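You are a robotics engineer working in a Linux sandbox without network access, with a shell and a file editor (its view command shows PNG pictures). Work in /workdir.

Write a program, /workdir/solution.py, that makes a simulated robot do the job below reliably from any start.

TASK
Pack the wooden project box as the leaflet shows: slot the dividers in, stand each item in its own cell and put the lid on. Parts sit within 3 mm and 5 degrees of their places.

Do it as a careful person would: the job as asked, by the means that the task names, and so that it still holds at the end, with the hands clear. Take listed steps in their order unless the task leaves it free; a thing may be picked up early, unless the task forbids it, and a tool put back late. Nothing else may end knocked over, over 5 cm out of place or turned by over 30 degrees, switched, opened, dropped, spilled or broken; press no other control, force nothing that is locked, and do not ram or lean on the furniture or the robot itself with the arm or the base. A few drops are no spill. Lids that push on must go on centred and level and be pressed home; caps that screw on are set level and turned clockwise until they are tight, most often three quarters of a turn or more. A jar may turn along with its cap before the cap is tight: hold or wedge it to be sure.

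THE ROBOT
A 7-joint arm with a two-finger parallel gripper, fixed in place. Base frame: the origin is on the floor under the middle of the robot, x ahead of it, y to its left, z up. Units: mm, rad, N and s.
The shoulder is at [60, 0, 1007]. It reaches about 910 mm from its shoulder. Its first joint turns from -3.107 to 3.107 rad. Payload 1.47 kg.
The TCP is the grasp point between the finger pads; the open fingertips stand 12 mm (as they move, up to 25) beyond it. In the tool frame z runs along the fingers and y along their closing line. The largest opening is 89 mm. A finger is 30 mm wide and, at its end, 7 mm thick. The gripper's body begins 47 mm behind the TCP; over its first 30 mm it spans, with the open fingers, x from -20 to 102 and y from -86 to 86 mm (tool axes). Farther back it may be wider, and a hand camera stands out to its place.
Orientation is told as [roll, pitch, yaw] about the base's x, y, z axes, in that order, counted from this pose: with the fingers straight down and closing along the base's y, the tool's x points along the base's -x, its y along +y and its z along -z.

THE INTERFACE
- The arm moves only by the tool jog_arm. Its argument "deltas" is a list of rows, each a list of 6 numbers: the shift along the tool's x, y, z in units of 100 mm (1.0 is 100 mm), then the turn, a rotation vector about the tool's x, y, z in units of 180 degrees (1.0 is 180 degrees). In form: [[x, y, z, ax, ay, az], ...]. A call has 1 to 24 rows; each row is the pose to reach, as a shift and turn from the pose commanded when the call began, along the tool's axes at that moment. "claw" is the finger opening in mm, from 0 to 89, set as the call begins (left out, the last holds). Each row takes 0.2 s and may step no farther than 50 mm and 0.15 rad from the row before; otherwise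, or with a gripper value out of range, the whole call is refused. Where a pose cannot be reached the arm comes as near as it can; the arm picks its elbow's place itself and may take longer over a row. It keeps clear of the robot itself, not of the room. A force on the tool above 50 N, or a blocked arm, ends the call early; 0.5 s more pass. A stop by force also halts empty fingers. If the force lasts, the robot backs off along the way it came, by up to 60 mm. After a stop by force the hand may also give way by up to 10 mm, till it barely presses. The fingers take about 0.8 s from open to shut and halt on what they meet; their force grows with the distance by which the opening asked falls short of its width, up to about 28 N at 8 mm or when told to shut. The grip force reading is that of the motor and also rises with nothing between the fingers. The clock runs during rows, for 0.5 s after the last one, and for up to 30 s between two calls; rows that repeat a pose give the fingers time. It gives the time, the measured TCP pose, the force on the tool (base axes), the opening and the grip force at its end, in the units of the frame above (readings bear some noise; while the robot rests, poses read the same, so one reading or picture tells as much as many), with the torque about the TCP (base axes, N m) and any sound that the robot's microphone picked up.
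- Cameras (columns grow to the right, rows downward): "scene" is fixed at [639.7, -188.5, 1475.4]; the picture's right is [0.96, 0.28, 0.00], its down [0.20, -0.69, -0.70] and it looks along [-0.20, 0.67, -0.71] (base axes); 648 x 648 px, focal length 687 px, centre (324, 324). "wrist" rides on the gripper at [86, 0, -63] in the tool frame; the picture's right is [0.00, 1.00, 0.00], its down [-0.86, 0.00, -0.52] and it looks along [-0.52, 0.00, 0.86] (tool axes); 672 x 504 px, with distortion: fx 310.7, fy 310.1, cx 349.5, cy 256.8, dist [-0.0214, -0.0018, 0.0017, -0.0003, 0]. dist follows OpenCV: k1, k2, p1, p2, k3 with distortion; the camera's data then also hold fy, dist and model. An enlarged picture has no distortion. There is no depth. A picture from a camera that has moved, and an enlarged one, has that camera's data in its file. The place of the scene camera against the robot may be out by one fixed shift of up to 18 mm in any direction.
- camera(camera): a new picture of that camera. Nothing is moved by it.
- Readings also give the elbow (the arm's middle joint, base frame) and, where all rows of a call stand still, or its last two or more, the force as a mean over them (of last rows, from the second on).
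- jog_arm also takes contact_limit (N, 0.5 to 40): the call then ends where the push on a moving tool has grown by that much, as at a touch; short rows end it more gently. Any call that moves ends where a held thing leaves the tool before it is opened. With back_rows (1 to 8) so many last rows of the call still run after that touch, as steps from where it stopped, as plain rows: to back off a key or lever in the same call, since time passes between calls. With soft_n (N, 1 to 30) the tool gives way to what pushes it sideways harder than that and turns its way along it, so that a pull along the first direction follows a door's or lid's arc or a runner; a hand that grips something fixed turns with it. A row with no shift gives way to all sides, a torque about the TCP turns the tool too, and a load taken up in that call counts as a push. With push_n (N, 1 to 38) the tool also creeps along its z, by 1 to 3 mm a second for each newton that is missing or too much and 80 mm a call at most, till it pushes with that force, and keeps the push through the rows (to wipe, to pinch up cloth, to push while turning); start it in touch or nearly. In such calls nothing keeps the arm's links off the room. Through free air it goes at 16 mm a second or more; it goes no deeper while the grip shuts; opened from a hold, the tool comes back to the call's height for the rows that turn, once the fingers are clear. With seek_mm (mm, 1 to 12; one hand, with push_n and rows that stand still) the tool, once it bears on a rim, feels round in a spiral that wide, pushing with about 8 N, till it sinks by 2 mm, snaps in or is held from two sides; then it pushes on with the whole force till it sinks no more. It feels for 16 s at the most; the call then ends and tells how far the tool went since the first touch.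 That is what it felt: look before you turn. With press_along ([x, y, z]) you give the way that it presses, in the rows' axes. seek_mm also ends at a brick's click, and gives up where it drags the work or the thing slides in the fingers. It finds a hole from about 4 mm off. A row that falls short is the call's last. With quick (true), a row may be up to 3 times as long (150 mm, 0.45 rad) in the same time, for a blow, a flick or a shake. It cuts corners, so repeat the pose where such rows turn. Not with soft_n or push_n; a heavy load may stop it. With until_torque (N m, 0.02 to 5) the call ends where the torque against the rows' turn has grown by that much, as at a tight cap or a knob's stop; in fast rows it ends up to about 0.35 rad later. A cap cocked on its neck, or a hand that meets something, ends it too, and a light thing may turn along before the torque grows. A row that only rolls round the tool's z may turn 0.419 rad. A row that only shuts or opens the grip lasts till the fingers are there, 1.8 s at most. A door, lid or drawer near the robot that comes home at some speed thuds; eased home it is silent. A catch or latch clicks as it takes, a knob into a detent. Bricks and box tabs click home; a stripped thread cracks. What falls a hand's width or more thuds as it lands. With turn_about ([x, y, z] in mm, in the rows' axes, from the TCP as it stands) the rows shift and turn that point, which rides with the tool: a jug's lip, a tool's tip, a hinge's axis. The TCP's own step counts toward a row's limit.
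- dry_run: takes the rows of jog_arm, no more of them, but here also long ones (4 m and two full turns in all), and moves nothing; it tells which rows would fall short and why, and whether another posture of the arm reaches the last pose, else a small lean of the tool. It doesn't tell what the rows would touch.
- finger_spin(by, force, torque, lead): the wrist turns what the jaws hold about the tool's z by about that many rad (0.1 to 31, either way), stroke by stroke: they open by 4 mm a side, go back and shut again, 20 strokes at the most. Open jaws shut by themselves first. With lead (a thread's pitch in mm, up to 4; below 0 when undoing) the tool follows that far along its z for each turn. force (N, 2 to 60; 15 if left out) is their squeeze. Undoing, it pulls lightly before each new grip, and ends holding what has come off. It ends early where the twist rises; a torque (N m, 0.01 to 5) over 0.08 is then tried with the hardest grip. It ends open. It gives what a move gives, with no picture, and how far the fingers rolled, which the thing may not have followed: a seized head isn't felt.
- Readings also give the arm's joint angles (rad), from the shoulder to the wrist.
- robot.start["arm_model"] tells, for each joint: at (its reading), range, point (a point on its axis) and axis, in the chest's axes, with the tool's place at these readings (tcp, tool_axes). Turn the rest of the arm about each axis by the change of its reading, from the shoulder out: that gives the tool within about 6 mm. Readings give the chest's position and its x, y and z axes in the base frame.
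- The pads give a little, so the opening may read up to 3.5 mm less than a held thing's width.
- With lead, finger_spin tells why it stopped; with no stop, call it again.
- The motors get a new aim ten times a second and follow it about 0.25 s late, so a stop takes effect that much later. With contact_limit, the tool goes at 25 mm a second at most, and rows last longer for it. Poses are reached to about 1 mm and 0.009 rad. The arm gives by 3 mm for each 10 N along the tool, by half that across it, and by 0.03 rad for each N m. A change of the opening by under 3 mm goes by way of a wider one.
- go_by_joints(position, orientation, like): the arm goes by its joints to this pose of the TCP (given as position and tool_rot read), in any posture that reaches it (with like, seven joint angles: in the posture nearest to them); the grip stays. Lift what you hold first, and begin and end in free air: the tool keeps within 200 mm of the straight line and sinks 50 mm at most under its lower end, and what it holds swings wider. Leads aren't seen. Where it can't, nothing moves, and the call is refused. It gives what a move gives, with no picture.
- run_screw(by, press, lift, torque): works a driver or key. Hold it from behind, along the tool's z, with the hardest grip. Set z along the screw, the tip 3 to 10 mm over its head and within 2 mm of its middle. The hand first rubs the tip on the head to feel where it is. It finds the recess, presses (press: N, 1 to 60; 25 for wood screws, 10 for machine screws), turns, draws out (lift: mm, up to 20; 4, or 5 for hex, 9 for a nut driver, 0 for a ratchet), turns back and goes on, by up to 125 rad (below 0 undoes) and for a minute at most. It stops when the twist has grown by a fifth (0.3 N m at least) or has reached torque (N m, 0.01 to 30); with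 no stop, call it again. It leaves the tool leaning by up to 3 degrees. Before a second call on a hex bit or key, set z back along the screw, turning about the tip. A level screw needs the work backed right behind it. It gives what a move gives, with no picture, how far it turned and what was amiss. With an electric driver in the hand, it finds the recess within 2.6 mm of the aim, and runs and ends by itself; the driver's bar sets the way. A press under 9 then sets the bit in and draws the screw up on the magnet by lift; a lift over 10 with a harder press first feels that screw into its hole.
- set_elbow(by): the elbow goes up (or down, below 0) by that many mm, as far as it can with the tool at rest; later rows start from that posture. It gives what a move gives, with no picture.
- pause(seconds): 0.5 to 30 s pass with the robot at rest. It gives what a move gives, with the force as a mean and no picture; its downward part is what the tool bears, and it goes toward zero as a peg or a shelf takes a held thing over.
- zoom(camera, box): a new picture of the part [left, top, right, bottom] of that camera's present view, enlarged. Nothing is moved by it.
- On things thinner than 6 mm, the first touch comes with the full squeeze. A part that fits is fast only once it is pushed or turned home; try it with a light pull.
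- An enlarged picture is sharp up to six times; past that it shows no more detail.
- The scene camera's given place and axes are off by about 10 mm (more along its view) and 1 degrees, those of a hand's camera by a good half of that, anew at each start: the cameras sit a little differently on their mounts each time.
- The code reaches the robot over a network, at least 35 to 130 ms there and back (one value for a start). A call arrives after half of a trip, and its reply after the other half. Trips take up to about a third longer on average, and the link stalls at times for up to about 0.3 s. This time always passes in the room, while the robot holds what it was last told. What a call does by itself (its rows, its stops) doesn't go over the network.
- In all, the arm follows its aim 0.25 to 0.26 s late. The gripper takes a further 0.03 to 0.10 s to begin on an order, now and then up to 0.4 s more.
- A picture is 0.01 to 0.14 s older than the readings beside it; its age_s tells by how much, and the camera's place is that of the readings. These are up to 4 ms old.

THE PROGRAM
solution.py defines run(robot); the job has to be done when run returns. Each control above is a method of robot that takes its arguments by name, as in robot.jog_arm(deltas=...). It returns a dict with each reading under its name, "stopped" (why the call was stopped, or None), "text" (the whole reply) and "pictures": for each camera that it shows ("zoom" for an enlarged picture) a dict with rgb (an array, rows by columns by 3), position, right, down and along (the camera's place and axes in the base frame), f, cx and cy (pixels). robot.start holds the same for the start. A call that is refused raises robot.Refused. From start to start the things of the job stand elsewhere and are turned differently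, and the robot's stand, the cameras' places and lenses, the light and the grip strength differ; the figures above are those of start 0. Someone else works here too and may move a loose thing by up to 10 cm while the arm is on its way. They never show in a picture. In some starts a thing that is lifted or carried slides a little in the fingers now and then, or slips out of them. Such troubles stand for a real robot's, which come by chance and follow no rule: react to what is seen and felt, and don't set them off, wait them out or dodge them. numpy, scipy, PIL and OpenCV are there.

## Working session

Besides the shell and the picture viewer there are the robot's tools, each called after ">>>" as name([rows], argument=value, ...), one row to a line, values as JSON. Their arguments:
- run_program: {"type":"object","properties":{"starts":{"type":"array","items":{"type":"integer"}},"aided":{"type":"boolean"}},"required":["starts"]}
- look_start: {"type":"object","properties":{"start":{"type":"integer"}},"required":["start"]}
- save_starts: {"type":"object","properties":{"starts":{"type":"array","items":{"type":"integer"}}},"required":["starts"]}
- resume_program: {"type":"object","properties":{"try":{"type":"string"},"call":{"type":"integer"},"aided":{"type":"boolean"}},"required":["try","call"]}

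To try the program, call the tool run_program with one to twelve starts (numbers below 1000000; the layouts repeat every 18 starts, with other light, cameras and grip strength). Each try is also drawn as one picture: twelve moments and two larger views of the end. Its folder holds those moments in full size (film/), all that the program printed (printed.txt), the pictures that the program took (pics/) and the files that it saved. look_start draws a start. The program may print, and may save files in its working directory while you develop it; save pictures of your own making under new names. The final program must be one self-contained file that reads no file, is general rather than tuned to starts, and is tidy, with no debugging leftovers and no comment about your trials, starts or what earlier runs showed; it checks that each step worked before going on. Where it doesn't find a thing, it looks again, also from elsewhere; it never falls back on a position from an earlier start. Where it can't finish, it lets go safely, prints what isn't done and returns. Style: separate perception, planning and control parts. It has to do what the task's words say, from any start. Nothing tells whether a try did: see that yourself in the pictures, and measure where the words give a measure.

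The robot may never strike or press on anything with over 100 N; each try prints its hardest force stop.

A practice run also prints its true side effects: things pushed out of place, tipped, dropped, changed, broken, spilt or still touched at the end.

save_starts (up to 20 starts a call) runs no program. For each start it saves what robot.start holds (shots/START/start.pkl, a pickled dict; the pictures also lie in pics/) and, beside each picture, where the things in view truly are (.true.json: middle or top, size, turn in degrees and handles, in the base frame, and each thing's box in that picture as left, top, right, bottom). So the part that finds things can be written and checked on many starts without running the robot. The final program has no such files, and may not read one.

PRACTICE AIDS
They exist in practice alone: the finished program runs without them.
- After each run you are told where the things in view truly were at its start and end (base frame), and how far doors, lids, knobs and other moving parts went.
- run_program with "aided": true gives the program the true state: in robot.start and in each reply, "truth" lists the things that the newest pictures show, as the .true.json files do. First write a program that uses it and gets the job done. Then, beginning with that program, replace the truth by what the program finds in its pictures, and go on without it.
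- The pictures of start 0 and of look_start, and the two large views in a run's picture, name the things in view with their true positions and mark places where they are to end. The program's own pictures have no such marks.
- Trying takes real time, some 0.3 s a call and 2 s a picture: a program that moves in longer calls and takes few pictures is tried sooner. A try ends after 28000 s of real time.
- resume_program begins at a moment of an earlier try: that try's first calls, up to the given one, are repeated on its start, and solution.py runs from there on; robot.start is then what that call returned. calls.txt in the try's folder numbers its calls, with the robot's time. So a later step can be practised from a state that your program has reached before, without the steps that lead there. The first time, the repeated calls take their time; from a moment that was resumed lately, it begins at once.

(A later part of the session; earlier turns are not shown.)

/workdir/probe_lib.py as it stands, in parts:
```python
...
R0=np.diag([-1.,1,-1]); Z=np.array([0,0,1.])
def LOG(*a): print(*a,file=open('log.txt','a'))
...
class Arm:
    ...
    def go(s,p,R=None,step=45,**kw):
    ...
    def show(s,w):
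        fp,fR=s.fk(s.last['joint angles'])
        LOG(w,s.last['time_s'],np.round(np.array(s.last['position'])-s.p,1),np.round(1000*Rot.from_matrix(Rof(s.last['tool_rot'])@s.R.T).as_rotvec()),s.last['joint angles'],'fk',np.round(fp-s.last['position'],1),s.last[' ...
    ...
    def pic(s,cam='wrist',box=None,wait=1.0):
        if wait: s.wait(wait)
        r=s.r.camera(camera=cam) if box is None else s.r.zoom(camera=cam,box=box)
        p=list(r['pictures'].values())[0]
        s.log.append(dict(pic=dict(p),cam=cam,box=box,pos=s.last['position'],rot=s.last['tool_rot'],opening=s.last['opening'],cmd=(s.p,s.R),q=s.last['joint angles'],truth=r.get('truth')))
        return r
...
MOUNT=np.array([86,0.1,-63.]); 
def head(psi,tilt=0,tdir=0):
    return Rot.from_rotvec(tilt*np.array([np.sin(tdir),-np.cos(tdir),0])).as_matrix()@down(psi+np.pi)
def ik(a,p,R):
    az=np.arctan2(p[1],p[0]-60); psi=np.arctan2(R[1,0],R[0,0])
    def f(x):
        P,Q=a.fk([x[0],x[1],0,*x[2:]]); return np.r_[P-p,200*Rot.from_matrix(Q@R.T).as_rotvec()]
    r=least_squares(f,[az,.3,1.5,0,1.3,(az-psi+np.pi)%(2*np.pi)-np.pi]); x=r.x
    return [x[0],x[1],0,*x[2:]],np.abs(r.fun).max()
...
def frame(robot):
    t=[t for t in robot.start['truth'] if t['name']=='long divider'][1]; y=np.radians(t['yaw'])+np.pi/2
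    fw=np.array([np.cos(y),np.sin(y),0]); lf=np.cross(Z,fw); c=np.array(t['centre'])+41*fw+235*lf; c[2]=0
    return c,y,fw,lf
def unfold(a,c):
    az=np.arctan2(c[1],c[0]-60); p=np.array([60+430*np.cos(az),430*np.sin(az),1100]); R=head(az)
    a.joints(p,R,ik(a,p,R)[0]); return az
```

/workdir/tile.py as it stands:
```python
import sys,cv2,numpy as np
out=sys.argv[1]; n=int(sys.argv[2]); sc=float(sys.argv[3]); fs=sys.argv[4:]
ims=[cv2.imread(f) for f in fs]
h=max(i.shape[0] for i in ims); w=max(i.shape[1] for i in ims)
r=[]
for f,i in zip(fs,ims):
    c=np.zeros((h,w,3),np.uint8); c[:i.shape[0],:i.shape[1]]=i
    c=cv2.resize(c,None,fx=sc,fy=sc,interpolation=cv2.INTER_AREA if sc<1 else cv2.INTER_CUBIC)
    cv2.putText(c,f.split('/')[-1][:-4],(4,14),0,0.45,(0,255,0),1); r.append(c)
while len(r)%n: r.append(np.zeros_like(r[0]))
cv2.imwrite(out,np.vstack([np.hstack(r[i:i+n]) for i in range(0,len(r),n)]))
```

>>> run_program(starts=[0], aided=true)

```text
start 0: the program ran to its end; ended at 125 s after 128 calls; force stops 0; side effects: none; picture: runs/005_start0/film.png
truly, at the start (base frame, mm): long divider middle [596.0, 221.0, 767.0], turned -45.0 degrees; long divider middle [618.0, 243.0, 767.0], turned -45.0 degrees; short divider middle [530.0, 155.0, 767.0], turned -45.0 degrees; short divider middle [552.0, 177.0, 767.0], turned -45.0 degrees; short divider middle [574.0, 199.0, 767.0], turned -45.0 degrees; small dye bottle middle [222.0, 570.0, 778.0], turned -3.0 degrees; small dye bottle middle [224.0, 452.0, 778.0], turned 75.0 degrees; small dye bottle middle [295.0, 346.0, 778.0], turned 95.0 degrees; small dye bottle middle [314.0, 686.0, 778.0], turned 50.0 degrees; waxed thread spool middle [191.0, 710.0, 777.0], turned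 -153.0 degrees; waxed thread spool middle [334.0, 426.0, 777.0], turned 89.0 degrees; waxed thread spool middle [102.0, 588.0, 777.0], turned 114.0 degrees; waxed thread spool middle [464.0, 295.0, 777.0], turned 23.0 degrees; edge slicker middle [352.0, 640.0, 778.0], turned -120.0 degrees; beeswax stick middle [239.0, 789.0, 776.0], turned -32.0 degrees; rivet tin middle [95.0, 696.0, 767.0], turned 124.0 degrees
truly, at the end (base frame, mm): long divider middle [596.0, 221.0, 767.0], turned -45.0 degrees; long divider middle [618.0, 243.0, 767.0], turned -45.0 degrees; short divider middle [530.0, 155.0, 767.0], turned -45.0 degrees; short divider middle [552.0, 177.0, 767.0], turned -45.0 degrees; short divider middle [574.0, 199.0, 767.0], turned -45.0 degrees; small dye bottle middle [222.0, 570.0, 778.0], turned -3.0 degrees; small dye bottle middle [224.0, 452.0, 778.0], turned 75.0 degrees; small dye bottle middle [295.0, 346.0, 778.0], turned 95.0 degrees; small dye bottle middle [314.0, 686.0, 778.0], turned 50.0 degrees; waxed thread spool middle [191.0, 710.0, 777.0], turned -153.0 degrees; waxed thread spool middle [334.0, 426.0, 777.0], turned 89.0 degrees; waxed thread spool middle [102.0, 588.0, 777.0], turned 114.0 degrees; waxed thread spool middle [464.0, 295.0, 777.0], turned 23.0 degrees; edge slicker middle [352.0, 640.0, 778.0], turned -120.0 degrees; beeswax stick middle [239.0, 789.0, 776.0], turned -32.0 degrees; rivet tin middle [95.0, 696.0, 767.0], turned 124.0 degrees
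```

```bash
cd /workdir; d=$(ls -d runs/* | tail -1); grep -v pause $d/log.txt | sed 's/ fk .*//' | awk 'NR<26{print;next}{sub(/\[[^[]*$/,"");printf "%s|",$0}' | tr -s ' ' | sed 's/jog [0-9.]*//g'
```

```text
gbj 3.5 [ 0. -0. 0.1] [-4. 1. -4.] [0.866, -0.157, -0.054, 1.829, -0.01, 1.471, 0.012]
view [ 497. 455. 1133.] [0.81 0.27 0. 1.34 0. 1.18 0. ] 0.0
 [ 1.7 1.2 -1.9] [-2. -1. 3.] [0.838, 0.281, -0.042, 1.33, 0.014, 1.182, -0.012]
view [519. 476. 968.] [0.8 0.73 0. 0.99 0. 1.42 0.02] 0.0
 [-0.5 0.4 -0.7] [3. 3. 2.] [0.817, 0.731, -0.023, 0.993, 0.017, 1.417, 0.009]
view [443. 476. 968.] [ 0.89 0.49 0. 1.37 0. 1.28 -1.46] 0.0
 [-0.1 -0. 0.3] [ 1. 2. -1.] [0.691, 0.504, 0.274, 1.374, -0.136, 1.281, -1.382]
view [445. 402. 969.] [ 0.81 -0.02 0. 2.32 -0.05 0.24 0.07] 0.0
 [-0. 1.1 -0.6] [-1. -2. 0.] [0.621, -0.012, 0.187, 2.316, -0.058, 0.239, 0.075]
view [519. 400. 968.] [0.72 0.48 0. 1.39 0. 1.27 1.5 ] 0.0
 [-0.7 0.2 0.2] [-2. -2. 3.] [0.661, 0.483, 0.079, 1.389, -0.042, 1.271, 1.525]
view [457. 462. 973.] [ 1.04 0.58 0. 1.28 -0.49 1.44 1.93] 0.0
 [0.4 2.2 0.1] [-1. -1. 1.] [1.042, 0.585, 0.003, 1.264, -0.49, 1.447, 1.929]
view [542. 499. 954.] [0.8 1.09 0. 0.4 0. 1.73 0.02] 17.4
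view [504. 414. 973.] [ 0.57 0.55 0. 1.32 0.49 1.41 -1.9 ] 0.0
 [-0.5 0.8 0.4] [ 1. -3. 1.] [0.222, 0.592, 0.504, 1.342, 0.229, 1.335, -1.758]
view [484. 435. 928.] [ 0.71 0.51 0. 1.47 0.27 1.19 -1.75] 0.0
 [ 1.6 1. -1.1] [ 5. 2. -0.] [0.375, 0.557, 0.442, 1.47, 0.03, 1.166, -1.611]
view [478. 435. 928.] [ 0.81 0.31 0. 1.84 -0.01 0.75 0.03] 0.0
 [-0. -0.1 -0.5] [-0. 3. 1.] [0.672, 0.314, 0.148, 1.834, -0.073, 0.75, 0.07]
view [478. 441. 928.] [ 0.9 0.52 0. 1.45 -0.27 1.21 1.79] 0.0
 [-0.8 0.6 -0.3] [-3. -1. -1.] [1.004, 0.527, -0.131, 1.454, -0.201, 1.201, 1.751]
 [-0.4 0.7 1. ] [ 1. 4. -2.] [0.646, 0.552, 0.204, 1.548, -0.119, 1.056, 0.094]
 [-0.5 0.2 -0.1] [ 1. 4. -2.] [0.646, 0.552, 0.202, 1.55, -0.119, 1.054, 0.096]
 [-0.3 0.1 0. ] [ 1. 4. -2.] [0.646, 0.552, 0.202, 1.548, -0.119, 1.054, 0.096]
 [-0.1 -0.1 0. ] [ 1. 4. -2.] | [ 0.1 0.8 -0.1] [ 1. 4. -2.] | [ 0.3 0.5 -0.1] [ 1. 4. -2.] | [ 0.6 0.3 -0.1] [ 1. 4. -2.] | [ 0.4 1.1 -0.1] [ 1. 4. -2.] | [0.6 0.7 0. ] [ 1. 4. -2.] | [-0.2 0.3 0. ] [ 1. 4. -2.] | [ 0.1 0.1 -0.1] [ 1. 4. -2.] | [-0.1 -0.2 -0.3] [ 1. 4. -2.] | [-0.8 0.1 -0.2] [ 1. 4. -2.] | [-0.6 0. -0.9] [ 1. 4. -2.] | [-1. 1. -0.7] [ 1. 4. -2.] | [-0.8 0.9 -0.8] [ 1. 4. -2.] | [-0.5 -0.5 -0.1] [ 1. 4. -2.] | [-0.2 -0.2 -0.2] [ 1. 4. -2.] | [-0.5 -0.1 -0.2] [ 1. 4. -2.] | [ 0.1 0. -0.2] [ 0. 3. -2.] | [-0.1 0.1 -0.5] [ 1. 4. -2.] | [-0.6 1. -0.4] [-0. 3. -4.] | [-0.5 0.9 -0.4] [1. 4. 3.] | [-0.5 0.9 -0.5] [1. 4. 1.] | [-0.2 -0.1 -0.1] [ 1. 4. -1.] | [-0.1 0.1 0.9] [ 1. 4. -3.] | [-0.1 0. 0.8] [ 1. 4. -5.] | [-0.1 0. 0.8] [1. 4. 2.] | [ 0. -0.1 -0.3] [1. 4. 0.] | [-0.2 -0.1 0.9] [ 1. 4. -2.] | [-0.2 -0.2 0.8] [-0. 3. -4.] |updown| [ 0.2 -0.8 1.5] [ 2. 2. -4.] | [ 0.6 -1.1 0.1] [ 1. 4. -4.] | [ 0.4 -0.3 -1.1] [ 2. 2. -4.] | [0.3 0.9 0. ] [-0. 3. -4.] | [0.5 2.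 0.2] [ 1. 4. -4.] | [0.3 0.4 0.4] [ 1. 4. -4.] | [1.4 0.4 1.2] [ 2. 2. -4.] | [-0.5 0.7 0.7] [ 1. 4. -4.] | [-2.4 0.8 0.3] [ 1. 1. -4.] | [0.9 0.3 0.2] [ 1. 4. -4.] | [1.8 0. 1.3] [ 2. 2. -4.] | [-0.7 -0.6 0.2] [ 1. 4. -4.] |far| [-0.9 0.2 0.3] [-2. -0. 0.] | [-0.4 0. 0.7] [-0. -0. -2.] | [ 2.2 -1.4 -0.3] [-1. -1. -2.] | [ 0.9 -0.6 0.9] [ 2. 0. -2.] | [ 0.8 -3.8 -3.5] [ 2. -2. -4.] | [ 1.5 -1.1 0.3] [-1. 1. -2.] | [1.9 0.9 1.6] [-0. -0. 2.] | [ 0.8 2.3 -0.1] [ 2. 0. -2.] | [ 0.8 -0.9 -1.4] [-1. 1. 0.] | [-0.8 -0.4 -1.2] [-1. -1. 2.] |
```

```bash
cd /workdir; cat > k.py <<'E'
from probe_lib import *
import cv2
np.set_printoptions(suppress=True,linewidth=200,precision=2)
L=pickle.load(open('runs/005_start0/probe.pkl','rb'))
M=np.array([[0,1,0],[-.8557,0,-.5175],[-.5175,0,.8557]]).T
prev=None
for i,l in enumerate(L):
    if 7<=i<22 and (i-7)%5>1: continue
    p=l['pic']; Rc=np.array([p['right'],p['down'],p['along']]).T; Rt=Rc@M.T
    e=lambda R:np.degrees(Rot.from_matrix(R@R0).as_euler('xyz'))
    s=''
    if i>=22:
        g=cv2.cvtColor(p['rgb'],7).astype(np.float32)
        if prev is not None: s=np.array(cv2.phaseCorrelate(prev.copy(),g.copy(),cv2.createHanningWindow(g.shape[::-1],5))[0])*150/p['f']
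        prev=g
    print(i,l['cmd'][0],np.array(l['pos']),p['position']-Rt@MOUNT,e(l['cmd'][1]),e(Rt),s)
E
python3 k.py | tr -s ' '
```

```text
0 [ 496.98 455.13 1133.32] [ 498.8 456.4 1131.7] [ 498.45 456.88 1131.78] [ 0. 20.05 -133.84] [ 0.13 20.01 -133.62] 
1 [518.64 476.13 968.12] [518.1 476.4 967.5] [518.32 477.08 967.48] [ 0. 0. -135.] [ -0.09 0.01 -134.85] 
2 [442.89 476.01 968.12] [443. 476. 968.4] [443.12 476.25 968.36] [ 0. 0. -45.05] [ 0.01 0.03 -45.19] 
3 [444.9 402.38 969.01] [444.9 403.7 968.5] [445.15 404.15 969. ] [ 0. 34.38 -135. ] [ 0.34 34.44 -134.76] 
4 [518.82 400.37 968.12] [518. 400.5 968.2] [518.2 400.56 968.46] [ 0. 0. 135.05] [ -0.01 0.3 135.28] 
5 [457.13 461.95 973.23] [457.9 463. 973.3] [458.1 463.4 973.41] [ -0. 28.65 135.05] [ -0.02 28.87 135.06] 
6 [504.47 414.33 973.23] [504.1 415. 973.8] [503.98 415.35 974.09] [ -0. 28.65 -45.05] [ 0.25 28.52 -45.02] 
7 [483.67 435.17 928.29] [485.4 436.1 927.2] [485.63 436.27 927.28] [ -0. 14.32 -45.05] [ 0.09 14.58 -45. ] 
8 [483.67 435.17 928.29] [485.4 436.1 927.2] [485.63 436.37 927.16] [ -0. 14.32 -45.05] [ 0.09 14.59 -45. ] 
12 [477.83 435.31 928.29] [477.8 435.3 927.8] [477.96 435.93 927.87] [ 0. 14.32 -135. ] [ -0. 14.17 -134.9 ] 
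13 [477.83 435.31 928.29] [477.8 435.3 927.8] [477.96 435.93 927.87] [ 0. 14.32 -135. ] [ -0. 14.17 -134.9 ] 
17 [477.97 441.15 928.29] [477.4 441.5 928.2] [477.83 441.71 928.22] [ 0. 14.32 135.05] [ 0.05 14.63 135.01] 
18 [477.97 441.15 928.29] [477.4 441.5 928.2] [477.83 441.7 928.21] [ 0. 14.32 135.05] [ 0.05 14.63 135.01] 
22 [480.82 438.16 880. ] [480.3 438.8 880.9] [480.48 439.33 880.85] [ -0. 0. -135.] [ -0.09 -0.04 -135.13] 
23 [480.61 438.37 880. ] [480.1 438.6 879.9] [480.58 439.41 879.88] [ -0. 0. -135.] [ -0.07 -0.05 -135.13] [0.08 0.2 ]
24 [480.4 438.59 880. ] [480.1 438.7 880. ] [480.59 439.43 880.05] [ -0. 0. -135.] [ -0.07 -0.03 -135.13] [0.08 0.01]
25 [480.18 438.8 880. ] [480.1 438.7 880. ] [480.6 439.43 879.96] [ -0. 0. -135.] [ -0.07 -0.04 -135.13] [ 0.09 -0.01]
26 [479.97 439.01 880. ] [480.1 439.8 879.9] [480.21 440.2 880.08] [ -0. 0. -135.] [ -0.09 -0.05 -135.1 ] [0.76 0.32]
27 [479.76 439.22 880. ] [480.1 439.7 879.9] [480.2 440.21 880.18] [ -0. 0. -135.] [ -0.09 -0.04 -135.1 ] [ 0.08 -0.02]
28 [479.55 439.43 880. ] [480.1 439.7 879.9] [480.2 440.2 880.08] [ -0. 0. -135.] [ -0.09 -0.05 -135.1 ] [ 0.08 -0. ]
29 [479.34 439.65 880. ] [479.7 440.7 879.9] [479.88 441.35 879.56] [ -0. 0. -135.] [ -0.09 -0.04 -135.14] [0.77 0.32]
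30 [479.12 439.86 880. ] [479.7 440.6 880. ] [479.97 441.27 879.66] [ -0. 0. -135.] [ -0.09 -0.03 -135.14] [ 0.08 -0.02]
31 [478.91 440.07 880. ] [478.7 440.4 880. ] [478.98 440.83 879.95] [ -0. 0. -135.] [ -0.09 -0.04 -135.13] [ 0.29 -0.54]
32 [478.7 440.28 880. ] [478.8 440.4 879.9] [478.98 440.83 879.96] [ -0. 0. -135.] [ -0.09 -0.04 -135.13] [0.09 0.01]
33 [478.7 440.28 878. ] [478.6 440.1 877.7] [479.07 440.82 877.88] [ -0. 0. -135.] [ -0.1 -0.05 -135.12] [0.08 0.41]
34 [478.7 440.28 876. ] [477.9 440.4 875.8] [478.17 440.93 875.98] [ -0. 0. -135.] [ -0.09 -0.05 -135.13] [0.43 0.07]
35 [478.7 440.28 874. ] [478.1 440.3 873.1] [478.28 440.82 873.38] [ -0. 0. -135.] [ -0.09 -0.05 -135.12] [0.08 1.01]
36 [478.7 440.28 872. ] [477.7 441.3 871.3] [478.06 441.91 871.39] [ -0. 0. -135.] [ -0.09 -0.06 -135.12] [0.8 1.01]
37 [478.7 440.28 870. ] [477.9 441.2 869.2] [478.05 441.74 869.39] [ -0. 0. -135.] [ -0.1 -0.06 -135.13] [0.11 0.67]
38 [478.7 440.28 868. ] [478.2 439.8 867.9] [478.25 440.45 867.98] [ -0. 0. -135.] [ -0.1 -0.05 -135.14] [-0.93 0.01]
39 [478.7 440.28 866. ] [478.5 440.1 865.8] [478.34 440.83 865.9 ] [ -0. 0. -135.] [ -0.1 -0.07 -135.14] [0.1 0.76]
40 [478.7 440.28 864. ] [478.2 440.2 863.8] [478.69 440.41 863.88] [ -0. 0. -135.] [ -0.08 -0.05 -135.11] [0.08 0.69]
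41 [478.7 440.28 862. ] [478.8 440.3 861.8] [478.66 441.14 861.78] [ -0. 0. -135.] [ -0.1 -0.05 -135.13] [-0.04 0.88]
42 [478.7 440.28 860. ] [478.6 440.4 859.5] [478.69 440.73 859.76] [ -0. 0. -135.] [ -0.08 -0.04 -135.13] [0.09 0.57]
43 [478.7 440.28 860. ] [478.1 441.3 859.6] [478.39 441.81 859.87] [ -0. 0. -134.89] [ -0.08 -0.05 -135.12] [0.93 0.21]
44 [478.7 440.28 860. ] [478.2 441.2 859.6] [478.61 441.9 859.88] [ -0. 0. -134.77] [ -0.1 -0.05 -134.62] [0.22 0.02]
45 [478.7 440.28 860. ] [478.2 441.2 859.5] [478.6 441.9 859.88] [ -0. 0. -134.66] [ -0.1 -0.05 -134.62] [0.09 0. ]
46 [478.7 440.28 860. ] [478.5 440.2 859.9] [478.81 440.74 859.73] [ 0. 0. -134.54] [ -0.1 -0.02 -134.64] [-0.77 -0.34]
47 [478.7 440.28 860. ] [478.6 440.4 860.9] [478.69 440.6 860.87] [ -0. 0. -134.43] [ -0.09 -0.05 -134.64] [ 0.08 -0.2 ]
48 [478.7 440.28 860. ] [478.6 440.3 860.8] [478.69 440.6 860.78] [ -0. 0. -134.31] [ -0.09 -0.05 -134.64] [ 0.09 -0. ]
49 [478.7 440.28 860. ] [478.6 440.3 860.8] [478.85 440.9 860.83] [ 0. 0. -134.2] [ -0.12 -0.02 -134.11] [0.12 0. ]
50 [478.7 440.28 860. ] [478.7 440.2 859.7] [478.73 440.78 859.67] [ -0. 0. -134.08] [ -0.1 -0.05 -134.13] [-0.02 0.33]
51 [478.7 440.28 860. ] [478.5 440.2 860.9] [478.62 440.79 860.98] [ 0. 0. -133.97] [ -0.11 -0.05 -134.13] [-0.04 -0.34]
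52 [478.7 440.28 860. ] [478.5 440.1 860.8] [478.62 440.78 860.79] [ 0. 0. -133.85] [ -0.11 -0.06 -134.13] [ 0.09 -0. ]
```

```bash
cd /workdir; d=runs/005_start0/pics; f=($(ls $d/*zoom.png)); python3 tile.py v/a.png 3 1 ${f[0]} ${f[3]} ${f[7]} ${f[12]} ${f[13]} ${f[16]}
```

```text
(no output)
```

View /workdir/v/a.png

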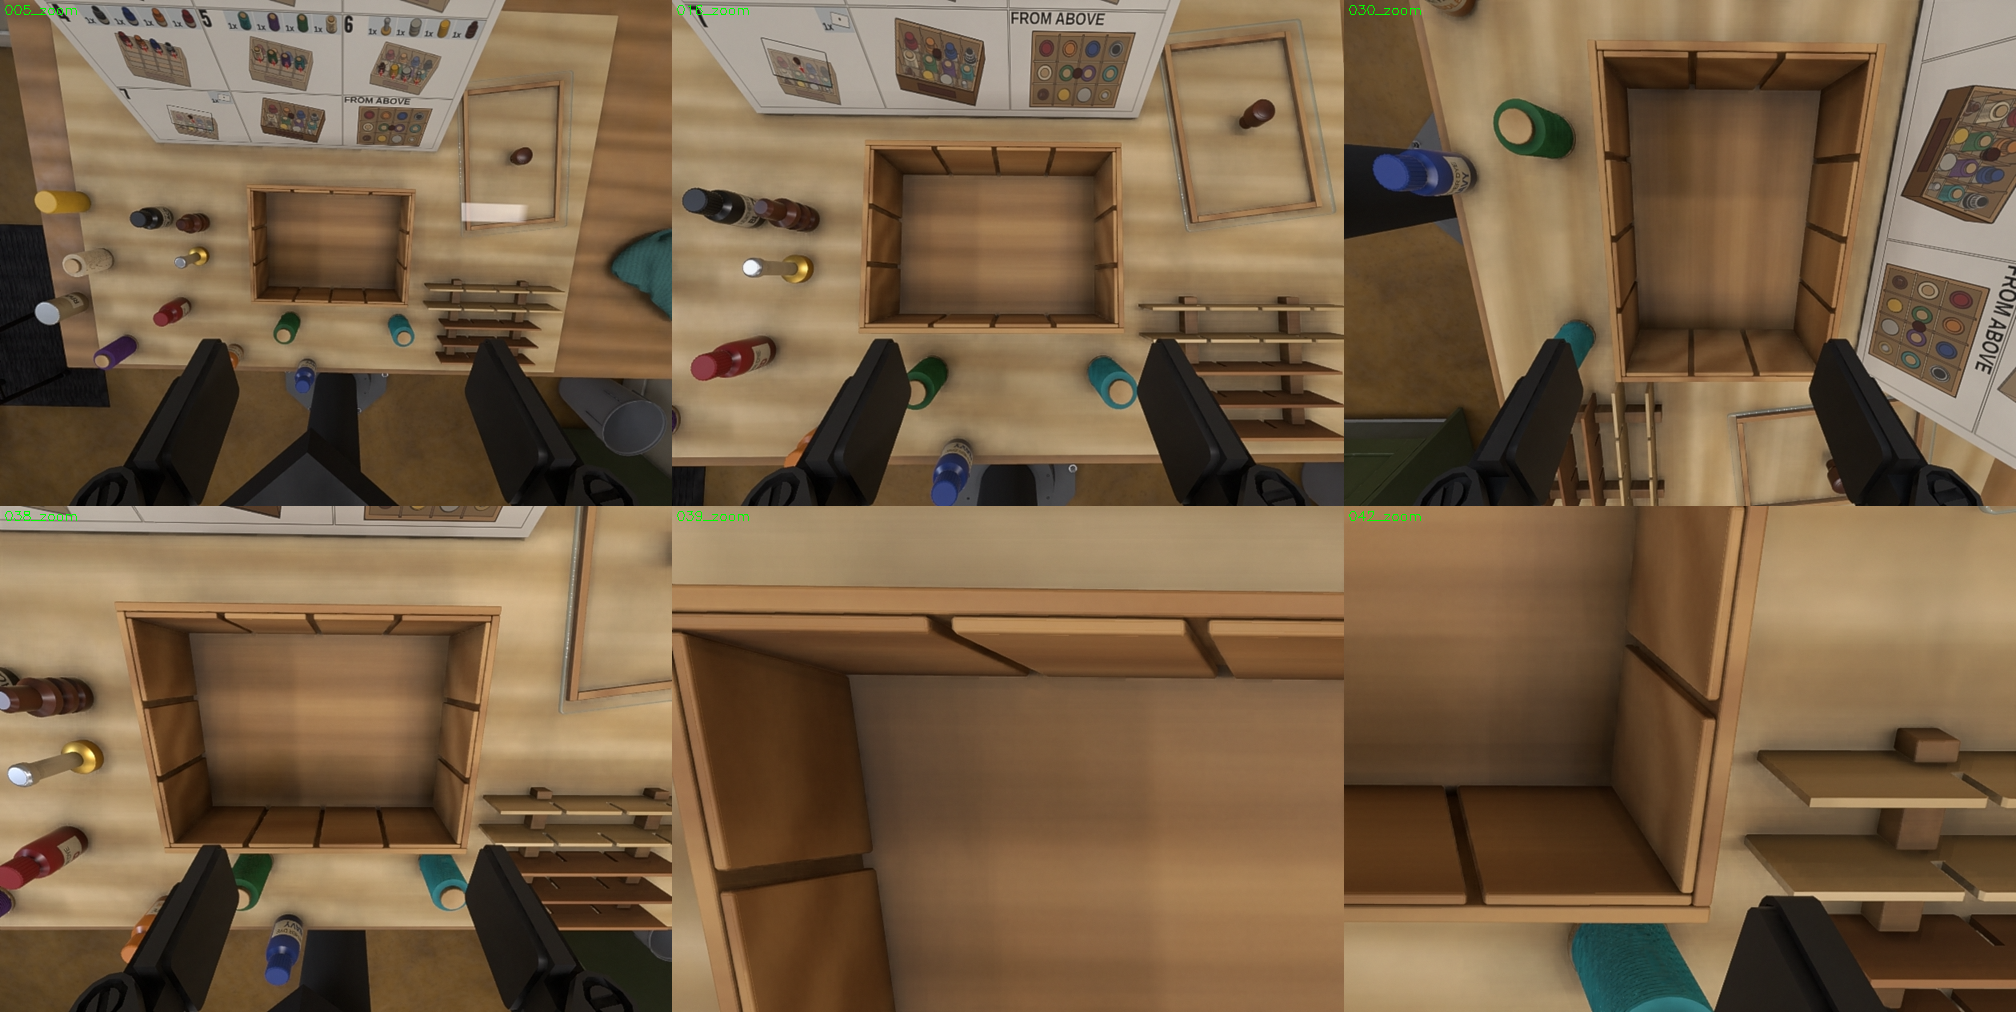

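```bash
cd /workdir; cat > meas.py <<'E'
import pickle,sys,cv2,numpy as np
from probe_lib import *
np.set_printoptions(suppress=True,linewidth=200,precision=2)
class V:
    def __init__(s,p):
        s.rgb=p['rgb']; s.f=p['f']; s.c=np.array([p['cx'],p['cy']])-.5; s.C0=np.array(p['position']); s.R0=Rot.from_matrix(np.array([p['right'],p['down'],p['along']]).T).as_matrix(); s.set(np.zeros(6))
    def set(s,x): s.C=s.C0+s.R0@x[:3]; s.R=s.R0@Rot.from_rotvec(x[3:6]/100).as_matrix()
    def proj(s,X): d=(X-s.C)@s.R; return d[...,:2]/d[...,2:]*s.f+s.c
    def ray(s,uv): uv=np.array(uv,float); d=np.concatenate([(uv-s.c)/s.f,np.ones(uv.shape[:-1]+(1,))],-1)@s.R.T; return d/np.linalg.norm(d,axis=-1,keepdims=True)
    def rect(s,o,ex,ey,xr,yr,k):
        x,y=np.meshgrid(np.arange(xr[0],xr[1],1/k),np.arange(yr[1],yr[0],-1/k)); uv=s.proj(o+x[...,None]*ex+y[...,None]*ey).astype(np.float32)
        return cv2.remap(s.rgb,uv[...,0],uv[...,1],cv2.INTER_CUBIC)
def calib(Vs):
    sift=cv2.SIFT_create(contrastThreshold=0.02,enable_precise_upscale=True); F=[]
    for v in Vs:
        g=cv2.cvtColor(v.rgb,7); m=cv2.erode((cv2.morphologyEx((g<45).astype(np.uint8),cv2.MORPH_OPEN,np.ones((15,15)))==0).astype(np.uint8),np.ones((21,21)))
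        k,d=sift.detectAndCompute(g,m); F.append(((np.array([q.pt for q in k])-v.c)/v.f,d))
    bf=cv2.BFMatcher(); M=[]
    for i in range(len(Vs)):
      for j in range(i):
        if np.linalg.norm(Vs[i].C0-Vs[j].C0)<20: continue
        for a,b in bf.knnMatch(F[i][1],F[j][1],k=2):
            if a.distance<0.7*b.distance: M.append((i,j,*F[i][0][a.queryIdx],1,*F[j][0][a.trainIdx],1))
    M=np.array(M); I=M[:,0].astype(int); J=M[:,1].astype(int)
    P=np.array([v.C0 for v in Vs]); RR=np.array([v.R0 for v in Vs])
    def res(x):
        C=P+RR@x[:3]; R=RR@Rot.from_rotvec(x[3:6]/100).as_matrix()
        a=np.einsum('nij,nj->ni',R[I],M[:,2:5]); b=np.einsum('nij,nj->ni',R[J],M[:,5:8]); t=C[J]-C[I]
        return 310*np.einsum('ni,ni->n',np.cross(a,b),t)/np.sqrt((np.cross(t,a)**2).sum(1)+(np.cross(t,b)**2).sum(1))
    x=np.zeros(6)
    for s in (3,1,.3): x=least_squares(res,x,loss='cauchy',f_scale=s).x
    print(len(M),x,np.median(abs(res(x))))
    return x
def tri(obs):
    A=np.zeros((3,3));b=np.zeros(3)
    for v,uv in obs: d=v.ray(uv); Q=np.eye(3)-np.outer(d,d); A+=Q; b+=Q@v.C
    return np.linalg.solve(A,b)
E
cat > k.py <<'E'
from meas import *
L=pickle.load(open('runs/005_start0/probe.pkl','rb'))[:23]
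Vs=[V(l['pic']) for l in L]; print(Vs[0].f,Vs[0].c,Vs[13].f,Vs[13].c)
x=calib(Vs)
for v in Vs: v.set(x)
P=[tri([(Vs[0],a),(Vs[3],np.array(b)-[672,0]),(Vs[12],np.array(c)-[0,506])]) for a,b,c in [((248,185),(866,141),(116,602)),((416,190),(1121,143),(501,606)),((408,305),(1123,332),(466,853)),((252,302),(860,332),(165,852))]]
print(np.array(P),np.mean(P,0),[np.linalg.norm(P[i]-P[i-1]) for i in range(4)])
print(tri([(Vs[3],(903-672,174)),(Vs[12],(190,633-506)),(Vs[7],(1819-1344,90))]))
o=np.mean(P,0); ex=np.array([1,-1,0])/2**.5; ey=np.array([1,1,0])/2**.5
ims=[Vs[i].rect(o,ex,ey,(-125,-35),(10,95),6) for i in (9,13,18,19,20,8)]
for im in ims:
    for t in range(0,540,30): im[t,::6]=255 if t<510 else 0; im[::6,t]=255
    
cv2.imwrite('v/a.png',np.vstack([np.hstack(ims[:3]),np.hstack(ims[3:])])[...,::-1])
E
sed -i 's/im\[t,::6\]=255 if t<510 else 0/im[t:t+1,::6]=255/' k.py; python3 k.py
```

```text
293.4 [349.6 259.3] 844.9 [640.9 550.8]
5507 [-2.25 -4.88 -2.32 -0.17  1.05 -0.22] 1.6711352143346385
[[461.62 609.55 821.7 ]
 [619.11 452.45 820.67]
 [502.81 336.23 819.89]
 [345.36 494.48 821.21]] [482.23 473.18 820.87] [np.float64(163.57120382680426), np.float64(222.45722006040776), np.float64(164.41874128114455), np.float64(223.243854178895)]
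[460.93 601.76 752.01]
```

View /workdir/v/a.png

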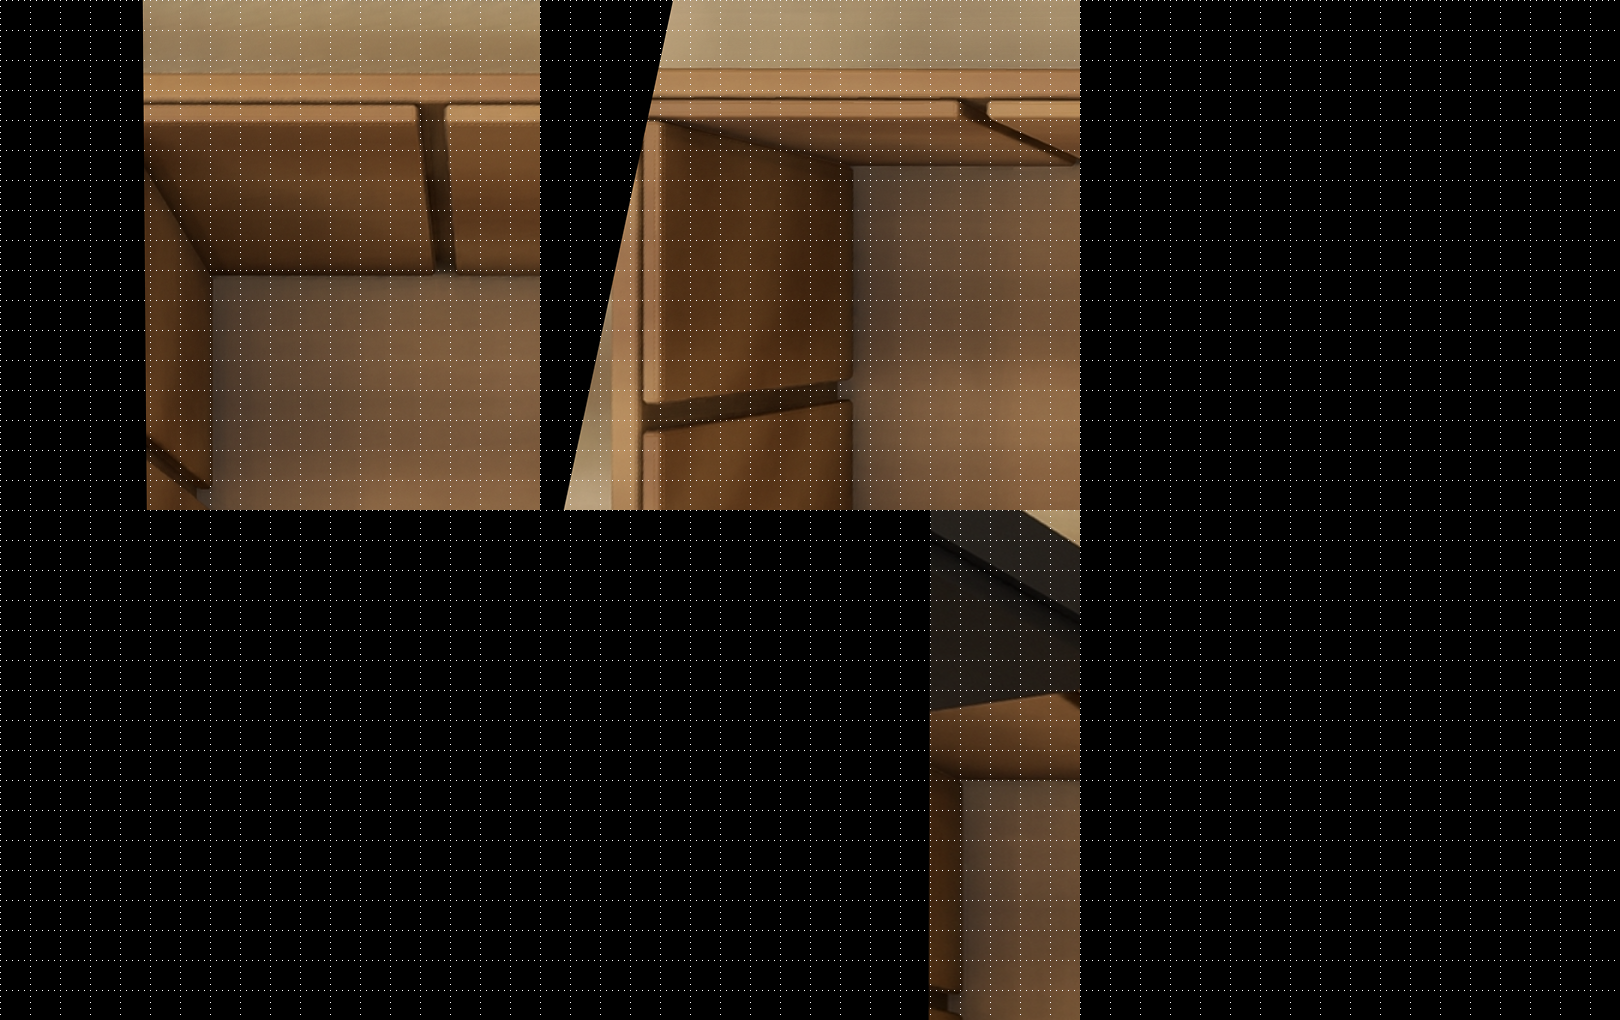

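```bash
cd /workdir; sed -i 's/+41\*fw+235\*lf/+66.7*fw+258.8*lf/' probe_lib.py; cat >> probe_lib.py <<'E'
def view2(a,tag,target,dist,psi,tilt=0,tdir=None,box=(0,0,672,504)):
    az=np.arctan2(target[1],target[0]-60)
    for extra in np.arange(0,.9,.1):
        R=Rot.from_rotvec(extra*np.array([np.sin(az),-np.cos(az),0])).as_matrix()@head(psi,tilt,psi if tdir is None else tdir)
        al=R@np.array([-.517,0,.856]); p=target-al*dist-R@MOUNT
        q,e=ik(a,p,R)
        if e<1 and q[3]>.7: break
    else: return
    LOG('view',tag,np.round(p),np.round(q,2),extra)
    a.go(p+2*Z,R,hold=0); a.go(p,R,step=1); a.pic(box=list(box),wait=0); a.log[-1]['tag']=tag
    if abs(a.last['joint angles'][2])>.5: a.last=a.r.set_elbow(by=100); a.show('elbow')
E
cat probe_lib.py > solution.py; cat >> solution.py <<'E'
def run(robot):
    a=Arm(robot); c,y,fw,lf=frame(robot); az=unfold(a,c); B=c+800*Z; h=np.pi/2
    view2(a,'over',B,430,az,.35)
    bx=(110,30,590,390)
    for psi,t in ((y+h,0),(y+h,.5),(y,.6),(y,.15),(y-h,.5),(y-h,0)): view2(a,'box',B,260,psi,t,box=bx)
    Rk=c-129*fw-259*lf+770*Z
    view2(a,'rack',Rk,260,y-h,.4,box=bx); view2(a,'rack',Rk,260,y,.3,box=bx)
    Ld=c+140*fw-270*lf+760*Z
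    view2(a,'lid',Ld,330,y-.5,.55,box=bx); view2(a,'lid',Ld,330,y-h,.3,box=bx)
    view2(a,'items',c-140*fw+50*lf+760*Z,340,y,.4); view2(a,'items',c-130*fw+280*lf+760*Z,340,y,.4);  view2(a,'items',c-20*fw+290*lf+760*Z,360,y+.5,.6); view2(a,'items',c-100*fw+200*lf+760*Z,360,y+h,.3)
    T=[t for t in robot.start['truth'] if 'divider' not in t['name']]
    for i in sorted(range(len(T)),key=lambda i:-np.dot(T[i]['centre'],lf)):
        X=np.array(T[i]['centre']); z=np.arctan2(X[1],X[0]-60)
        view2(a,f'close{i}',X,200,z+(0 if X@fw-c@fw>-50 else .6*(i%3-1)),box=(200,130,500,355))
    a.go(a.p+80*Z)
    pickle.dump(a.log,open('probe.pkl','wb'))
E
```

```text
(no output)
```

>>> run_program(starts=[3,6,8,10,13,17], aided=true)

```text
start 3: the program ran to its end; ended at 93 s after 81 calls; force stops 0; side effects: none; picture: runs/006_start3/film.png
truly, at the start (base frame, mm): long divider middle [667.0, 9.0, 767.0], turned -45.0 degrees; long divider middle [689.0, 31.0, 767.0], turned -45.0 degrees; short divider middle [601.0, -57.0, 767.0], turned -45.0 degrees; short divider middle [623.0, -35.0, 767.0], turned -45.0 degrees; short divider middle [645.0, -13.0, 767.0], turned -45.0 degrees; small dye bottle middle [362.0, 270.0, 778.0], turned 151.0 degrees; small dye bottle middle [154.0, 498.0, 755.0], turned -134.0 degrees; small dye bottle middle [220.0, 349.0, 778.0], turned -128.0 degrees; small dye bottle middle [372.0, 431.0, 778.0], turned -173.0 degrees; waxed thread spool middle [414.0, 483.0, 777.0], turned -4.0 degrees; waxed thread spool middle [315.0, 361.0, 777.0], turned 134.0 degrees; waxed thread spool middle [243.0, 573.0, 768.0], turned -114.0 degrees; waxed thread spool middle [412.0, 166.0, 777.0], turned -89.0 degrees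; edge slicker middle [270.0, 293.0, 778.0], turned -21.0 degrees; beeswax stick middle [520.0, 115.0, 776.0], turned -86.0 degrees; rivet tin middle [137.0, 386.0, 776.0], turned 82.0 degrees
truly, at the end (base frame, mm): long divider middle [667.0, 9.0, 767.0], turned -45.0 degrees; long divider middle [689.0, 31.0, 767.0], turned -45.0 degrees; short divider middle [601.0, -57.0, 767.0], turned -45.0 degrees; short divider middle [623.0, -35.0, 767.0], turned -45.0 degrees; short divider middle [645.0, -13.0, 767.0], turned -45.0 degrees; small dye bottle middle [362.0, 270.0, 778.0], turned 151.0 degrees; small dye bottle middle [154.0, 498.0, 755.0], turned -134.0 degrees; small dye bottle middle [220.0, 349.0, 778.0], turned -128.0 degrees; small dye bottle middle [372.0, 431.0, 778.0], turned -173.0 degrees; waxed thread spool middle [414.0, 483.0, 777.0], turned -4.0 degrees; waxed thread spool middle [315.0, 361.0, 777.0], turned 134.0 degrees; waxed thread spool middle [243.0, 573.0, 768.0], turned -114.0 degrees; waxed thread spool middle [412.0, 166.0, 777.0], turned -89.0 degrees; edge slicker middle [270.0, 293.0, 778.0], turned -21.0 degrees; beeswax stick middle [520.0, 115.0, 776.0], turned -86.0 degrees; rivet tin middle [137.0, 386.0, 776.0], turned 82.0 degrees

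start 6: the program ran to its end; ended at 92 s after 81 calls; force stops 0; side effects: none; picture: runs/006_start6/film.png
truly, at the start (base frame, mm): long divider middle [596.0, 221.0, 767.0], turned -45.0 degrees; long divider middle [618.0, 243.0, 767.0], turned -45.0 degrees; short divider middle [530.0, 155.0, 767.0], turned -45.0 degrees; short divider middle [552.0, 177.0, 767.0], turned -45.0 degrees; short divider middle [574.0, 199.0, 767.0], turned -45.0 degrees; small dye bottle middle [314.0, 704.0, 778.0], turned 64.0 degrees; small dye bottle middle [92.0, 715.0, 769.0], turned 31.0 degrees; small dye bottle middle [232.0, 502.0, 778.0], turned 111.0 degrees; small dye bottle middle [280.0, 761.0, 778.0], turned -34.0 degrees; waxed thread spool middle [351.0, 662.0, 777.0], turned 139.0 degrees; waxed thread spool middle [151.0, 551.0, 777.0], turned -168.0 degrees; waxed thread spool middle [194.0, 816.0, 757.0], turned 43.0 degrees; waxed thread spool middle [267.0, 379.0, 777.0], turned 161.0 degrees; edge slicker middle [255.0, 442.0, 778.0], turned 138.0 degrees; beeswax stick middle [218.0, 587.0, 776.0], turned 12.0 degrees; rivet tin middle [298.0, 623.0, 776.0], turned 110.0 degrees
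truly, at the end (base frame, mm): long divider middle [596.0, 221.0, 767.0], turned -45.0 degrees; short divider middle [530.0, 155.0, 767.0], turned -45.0 degrees; short divider middle [552.0, 177.0, 767.0], turned -45.0 degrees; short divider middle [574.0, 199.0, 767.0], turned -45.0 degrees; small dye bottle middle [314.0, 704.0, 778.0], turned 64.0 degrees; small dye bottle middle [92.0, 715.0, 769.0], turned 31.0 degrees; small dye bottle middle [232.0, 502.0, 778.0], turned 111.0 degrees; small dye bottle middle [280.0, 761.0, 778.0], turned -34.0 degrees; waxed thread spool middle [351.0, 662.0, 777.0], turned 139.0 degrees; waxed thread spool middle [151.0, 551.0, 777.0], turned -168.0 degrees; waxed thread spool middle [194.0, 816.0, 757.0], turned 43.0 degrees; waxed thread spool middle [267.0, 379.0, 777.0], turned 161.0 degrees; edge slicker middle [255.0, 442.0, 778.0], turned 138.0 degrees; beeswax stick middle [218.0, 587.0, 776.0], turned 12.0 degrees; rivet tin middle [298.0, 623.0, 776.0], turned 110.0 degrees; short leather stamp middle [347.0, 361.0, 778.0], turned 86.0 degrees

start 8: the program ran to its end; ended at 94 s after 81 calls; force stops 0; side effects: none; picture: runs/006_start8/film.png
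truly, at the start (base frame, mm): long divider middle [738.0, 9.0, 767.0], turned -45.0 degrees; long divider middle [759.0, 31.0, 767.0], turned -45.0 degrees; short divider middle [672.0, -57.0, 767.0], turned -45.0 degrees; short divider middle [694.0, -35.0, 767.0], turned -45.0 degrees; short divider middle [716.0, -13.0, 767.0], turned -45.0 degrees; small dye bottle middle [180.0, 442.0, 769.0], turned -54.0 degrees; small dye bottle middle [369.0, 516.0, 778.0], turned -153.0 degrees; small dye bottle middle [479.0, 335.0, 778.0], turned 59.0 degrees; small dye bottle middle [542.0, 139.0, 778.0], turned -97.0 degrees; waxed thread spool middle [399.0, 349.0, 777.0], turned -164.0 degrees; waxed thread spool middle [258.0, 526.0, 768.0], turned 93.0 degrees; waxed thread spool middle [519.0, 441.0, 777.0], turned 97.0 degrees; waxed thread spool middle [281.0, 333.0, 777.0], turned 68.0 degrees; edge slicker middle [440.0, 160.0, 778.0], turned -126.0 degrees; beeswax stick middle [472.0, 525.0, 776.0], turned -113.0 degrees; rivet tin middle [214.0, 380.0, 776.0], turned 2.0 degrees
truly, at the end (base frame, mm): long divider middle [738.0, 9.0, 767.0], turned -45.0 degrees; long divider middle [759.0, 31.0, 767.0], turned -45.0 degrees; short divider middle [672.0, -57.0, 767.0], turned -45.0 degrees; short divider middle [694.0, -35.0, 767.0], turned -45.0 degrees; short divider middle [716.0, -13.0, 767.0], turned -45.0 degrees; small dye bottle middle [180.0, 442.0, 769.0], turned -54.0 degrees; small dye bottle middle [369.0, 516.0, 778.0], turned -153.0 degrees; small dye bottle middle [479.0, 335.0, 778.0], turned 59.0 degrees; small dye bottle middle [542.0, 139.0, 778.0], turned -97.0 degrees; waxed thread spool middle [399.0, 349.0, 777.0], turned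 -164.0 degrees; waxed thread spool middle [258.0, 526.0, 768.0], turned 93.0 degrees; waxed thread spool middle [519.0, 441.0, 777.0], turned 97.0 degrees; waxed thread spool middle [281.0, 333.0, 777.0], turned 68.0 degrees; edge slicker middle [440.0, 160.0, 778.0], turned -126.0 degrees; beeswax stick middle [472.0, 525.0, 776.0], turned -113.0 degrees; rivet tin middle [214.0, 380.0, 776.0], turned 2.0 degrees

start 10: the program ran to its end; ended at 97 s after 81 calls; force stops 0; side effects: none; picture: runs/006_start10/film.png
truly, at the start (base frame, mm): long divider middle [528.0, -115.0, 767.0], turned -90.0 degrees; long divider middle [559.0, -115.0, 767.0], turned -90.0 degrees; short divider middle [435.0, -115.0, 767.0], turned -90.0 degrees; short divider middle [466.0, -115.0, 767.0], turned -90.0 degrees; short divider middle [497.0, -115.0, 767.0], turned -90.0 degrees; small dye bottle middle [528.0, 506.0, 778.0], turned 52.0 degrees; small dye bottle middle [572.0, 446.0, 778.0], turned -98.0 degrees; small dye bottle middle [495.0, 70.0, 778.0], turned 106.0 degrees; small dye bottle middle [418.0, 599.0, 755.0], turned 178.0 degrees; waxed thread spool middle [509.0, 396.0, 777.0], turned -86.0 degrees; waxed thread spool middle [432.0, 453.0, 777.0], turned -160.0 degrees; waxed thread spool middle [691.0, 391.0, 777.0], turned 77.0 degrees; waxed thread spool middle [428.0, 342.0, 777.0], turned 34.0 degrees; edge slicker middle [684.0, 542.0, 778.0], turned -56.0 degrees; beeswax stick middle [579.0, 587.0, 767.0], turned -154.0 degrees; rivet tin middle [681.0, 318.0, 776.0], turned -138.0 degrees
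truly, at the end (base frame, mm): long divider middle [528.0, -115.0, 767.0], turned -90.0 degrees; long divider middle [559.0, -115.0, 767.0], turned -90.0 degrees; short divider middle [435.0, -115.0, 767.0], turned -90.0 degrees; short divider middle [466.0, -115.0, 767.0], turned -90.0 degrees; short divider middle [497.0, -115.0, 767.0], turned -90.0 degrees; small dye bottle middle [528.0, 506.0, 778.0], turned 52.0 degrees; small dye bottle middle [572.0, 446.0, 778.0], turned -98.0 degrees; small dye bottle middle [495.0, 70.0, 778.0], turned 106.0 degrees; small dye bottle middle [418.0, 599.0, 755.0], turned 178.0 degrees; waxed thread spool middle [509.0, 396.0, 777.0], turned -86.0 degrees; waxed thread spool middle [432.0, 453.0, 777.0], turned -160.0 degrees; waxed thread spool middle [691.0, 391.0, 777.0], turned 77.0 degrees; waxed thread spool middle [428.0, 342.0, 777.0], turned 34.0 degrees; edge slicker middle [684.0, 542.0, 778.0], turned -56.0 degrees; beeswax stick middle [579.0, 587.0, 767.0], turned -154.0 degrees; rivet tin middle [681.0, 318.0, 776.0], turned -138.0 degrees

start 13: the program ran to its end; ended at 93 s after 81 calls; force stops 0; side effects: none; picture: runs/006_start13/film.png
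truly, at the start (base frame, mm): long divider middle [525.0, 221.0, 767.0], turned -45.0 degrees; long divider middle [547.0, 243.0, 767.0], turned -45.0 degrees; short divider middle [460.0, 155.0, 767.0], turned -45.0 degrees; short divider middle [482.0, 177.0, 767.0], turned -45.0 degrees; short divider middle [504.0, 199.0, 767.0], turned -45.0 degrees; small dye bottle middle [267.0, 564.0, 778.0], turned -61.0 degrees; small dye bottle middle [9.0, 626.0, 778.0], turned -80.0 degrees; small dye bottle middle [349.0, 656.0, 778.0], turned -117.0 degrees; small dye bottle middle [102.0, 535.0, 778.0], turned -28.0 degrees; waxed thread spool middle [14.0, 709.0, 768.0], turned -135.0 degrees; waxed thread spool middle [232.0, 706.0, 777.0], turned 138.0 degrees; waxed thread spool middle [90.0, 790.0, 768.0], turned 74.0 degrees; waxed thread spool middle [183.0, 568.0, 777.0], turned 124.0 degrees; edge slicker middle [151.0, 711.0, 778.0], turned -153.0 degrees; beeswax stick middle [219.0, 377.0, 776.0], turned -159.0 degrees; rivet tin middle [267.0, 423.0, 776.0], turned -118.0 degrees
truly, at the end (base frame, mm): long divider middle [525.0, 221.0, 767.0], turned -45.0 degrees; long divider middle [547.0, 243.0, 767.0], turned -45.0 degrees; short divider middle [460.0, 155.0, 767.0], turned -45.0 degrees; short divider middle [482.0, 177.0, 767.0], turned -45.0 degrees; short divider middle [504.0, 199.0, 767.0], turned -45.0 degrees; small dye bottle middle [267.0, 564.0, 778.0], turned -61.0 degrees; small dye bottle middle [9.0, 626.0, 778.0], turned -80.0 degrees; small dye bottle middle [349.0, 656.0, 778.0], turned -117.0 degrees; small dye bottle middle [102.0, 535.0, 778.0], turned -28.0 degrees; waxed thread spool middle [14.0, 709.0, 768.0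], turned -135.0 degrees; waxed thread spool middle [232.0, 706.0, 777.0], turned 138.0 degrees; waxed thread spool middle [90.0, 790.0, 768.0], turned 74.0 degrees; waxed thread spool middle [183.0, 568.0, 777.0], turned 124.0 degrees; edge slicker middle [151.0, 711.0, 778.0], turned -153.0 degrees; beeswax stick middle [219.0, 377.0, 776.0], turned -159.0 degrees; rivet tin middle [267.0, 423.0, 776.0], turned -118.0 degrees

start 17: the program ran to its end; ended at 89 s after 81 calls; force stops 0; side effects: none; picture: runs/006_start17/film.png
truly, at the start (base frame, mm): long divider middle [525.0, 221.0, 767.0], turned -45.0 degrees; long divider middle [547.0, 243.0, 767.0], turned -45.0 degrees; short divider middle [460.0, 155.0, 767.0], turned -45.0 degrees; short divider middle [482.0, 177.0, 767.0], turned -45.0 degrees; short divider middle [504.0, 199.0, 767.0], turned -45.0 degrees; small dye bottle middle [395.0, 304.0, 778.0], turned 131.0 degrees; small dye bottle middle [154.0, 655.0, 778.0], turned 111.0 degrees; small dye bottle middle [91.0, 540.0, 778.0], turned -6.0 degrees; small dye bottle middle [133.0, 461.0, 778.0], turned -125.0 degrees; waxed thread spool middle [212.0, 382.0, 777.0], turned 54.0 degrees; waxed thread spool middle [226.0, 705.0, 777.0], turned -82.0 degrees; waxed thread spool middle [69.0, 743.0, 768.0], turned -110.0 degrees; waxed thread spool middle [292.0, 354.0, 777.0], turned 17.0 degrees; edge slicker middle [296.0, 682.0, 778.0], turned 14.0 degrees; beeswax stick middle [3.0, 683.0, 756.0], turned 46.0 degrees; rivet tin middle [225.0, 472.0, 776.0], turned -22.0 degrees
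truly, at the end (base frame, mm): long divider middle [525.0, 221.0, 767.0], turned -45.0 degrees; long divider middle [547.0, 243.0, 767.0], turned -45.0 degrees; short divider middle [460.0, 155.0, 767.0], turned -45.0 degrees; short divider middle [482.0, 177.0, 767.0], turned -45.0 degrees; short divider middle [504.0, 199.0, 767.0], turned -45.0 degrees; small dye bottle middle [395.0, 304.0, 778.0], turned 131.0 degrees; small dye bottle middle [154.0, 655.0, 778.0], turned 111.0 degrees; small dye bottle middle [91.0, 540.0, 778.0], turned -6.0 degrees; small dye bottle middle [133.0, 461.0, 778.0], turned -125.0 degrees; waxed thread spool middle [212.0, 382.0, 777.0], turned 54.0 degrees; waxed thread spool middle [226.0, 705.0, 777.0], turned -82.0 degrees; waxed thread spool middle [69.0, 743.0, 768.0], turned -110.0 degrees; waxed thread spool middle [292.0, 354.0, 777.0], turned 17.0 degrees; edge slicker middle [296.0, 682.0, 778.0], turned 14.0 degrees; beeswax stick middle [3.0, 683.0, 756.0], turned 46.0 degrees; rivet tin middle [225.0, 472.0, 776.0], turned -22.0 degrees
```

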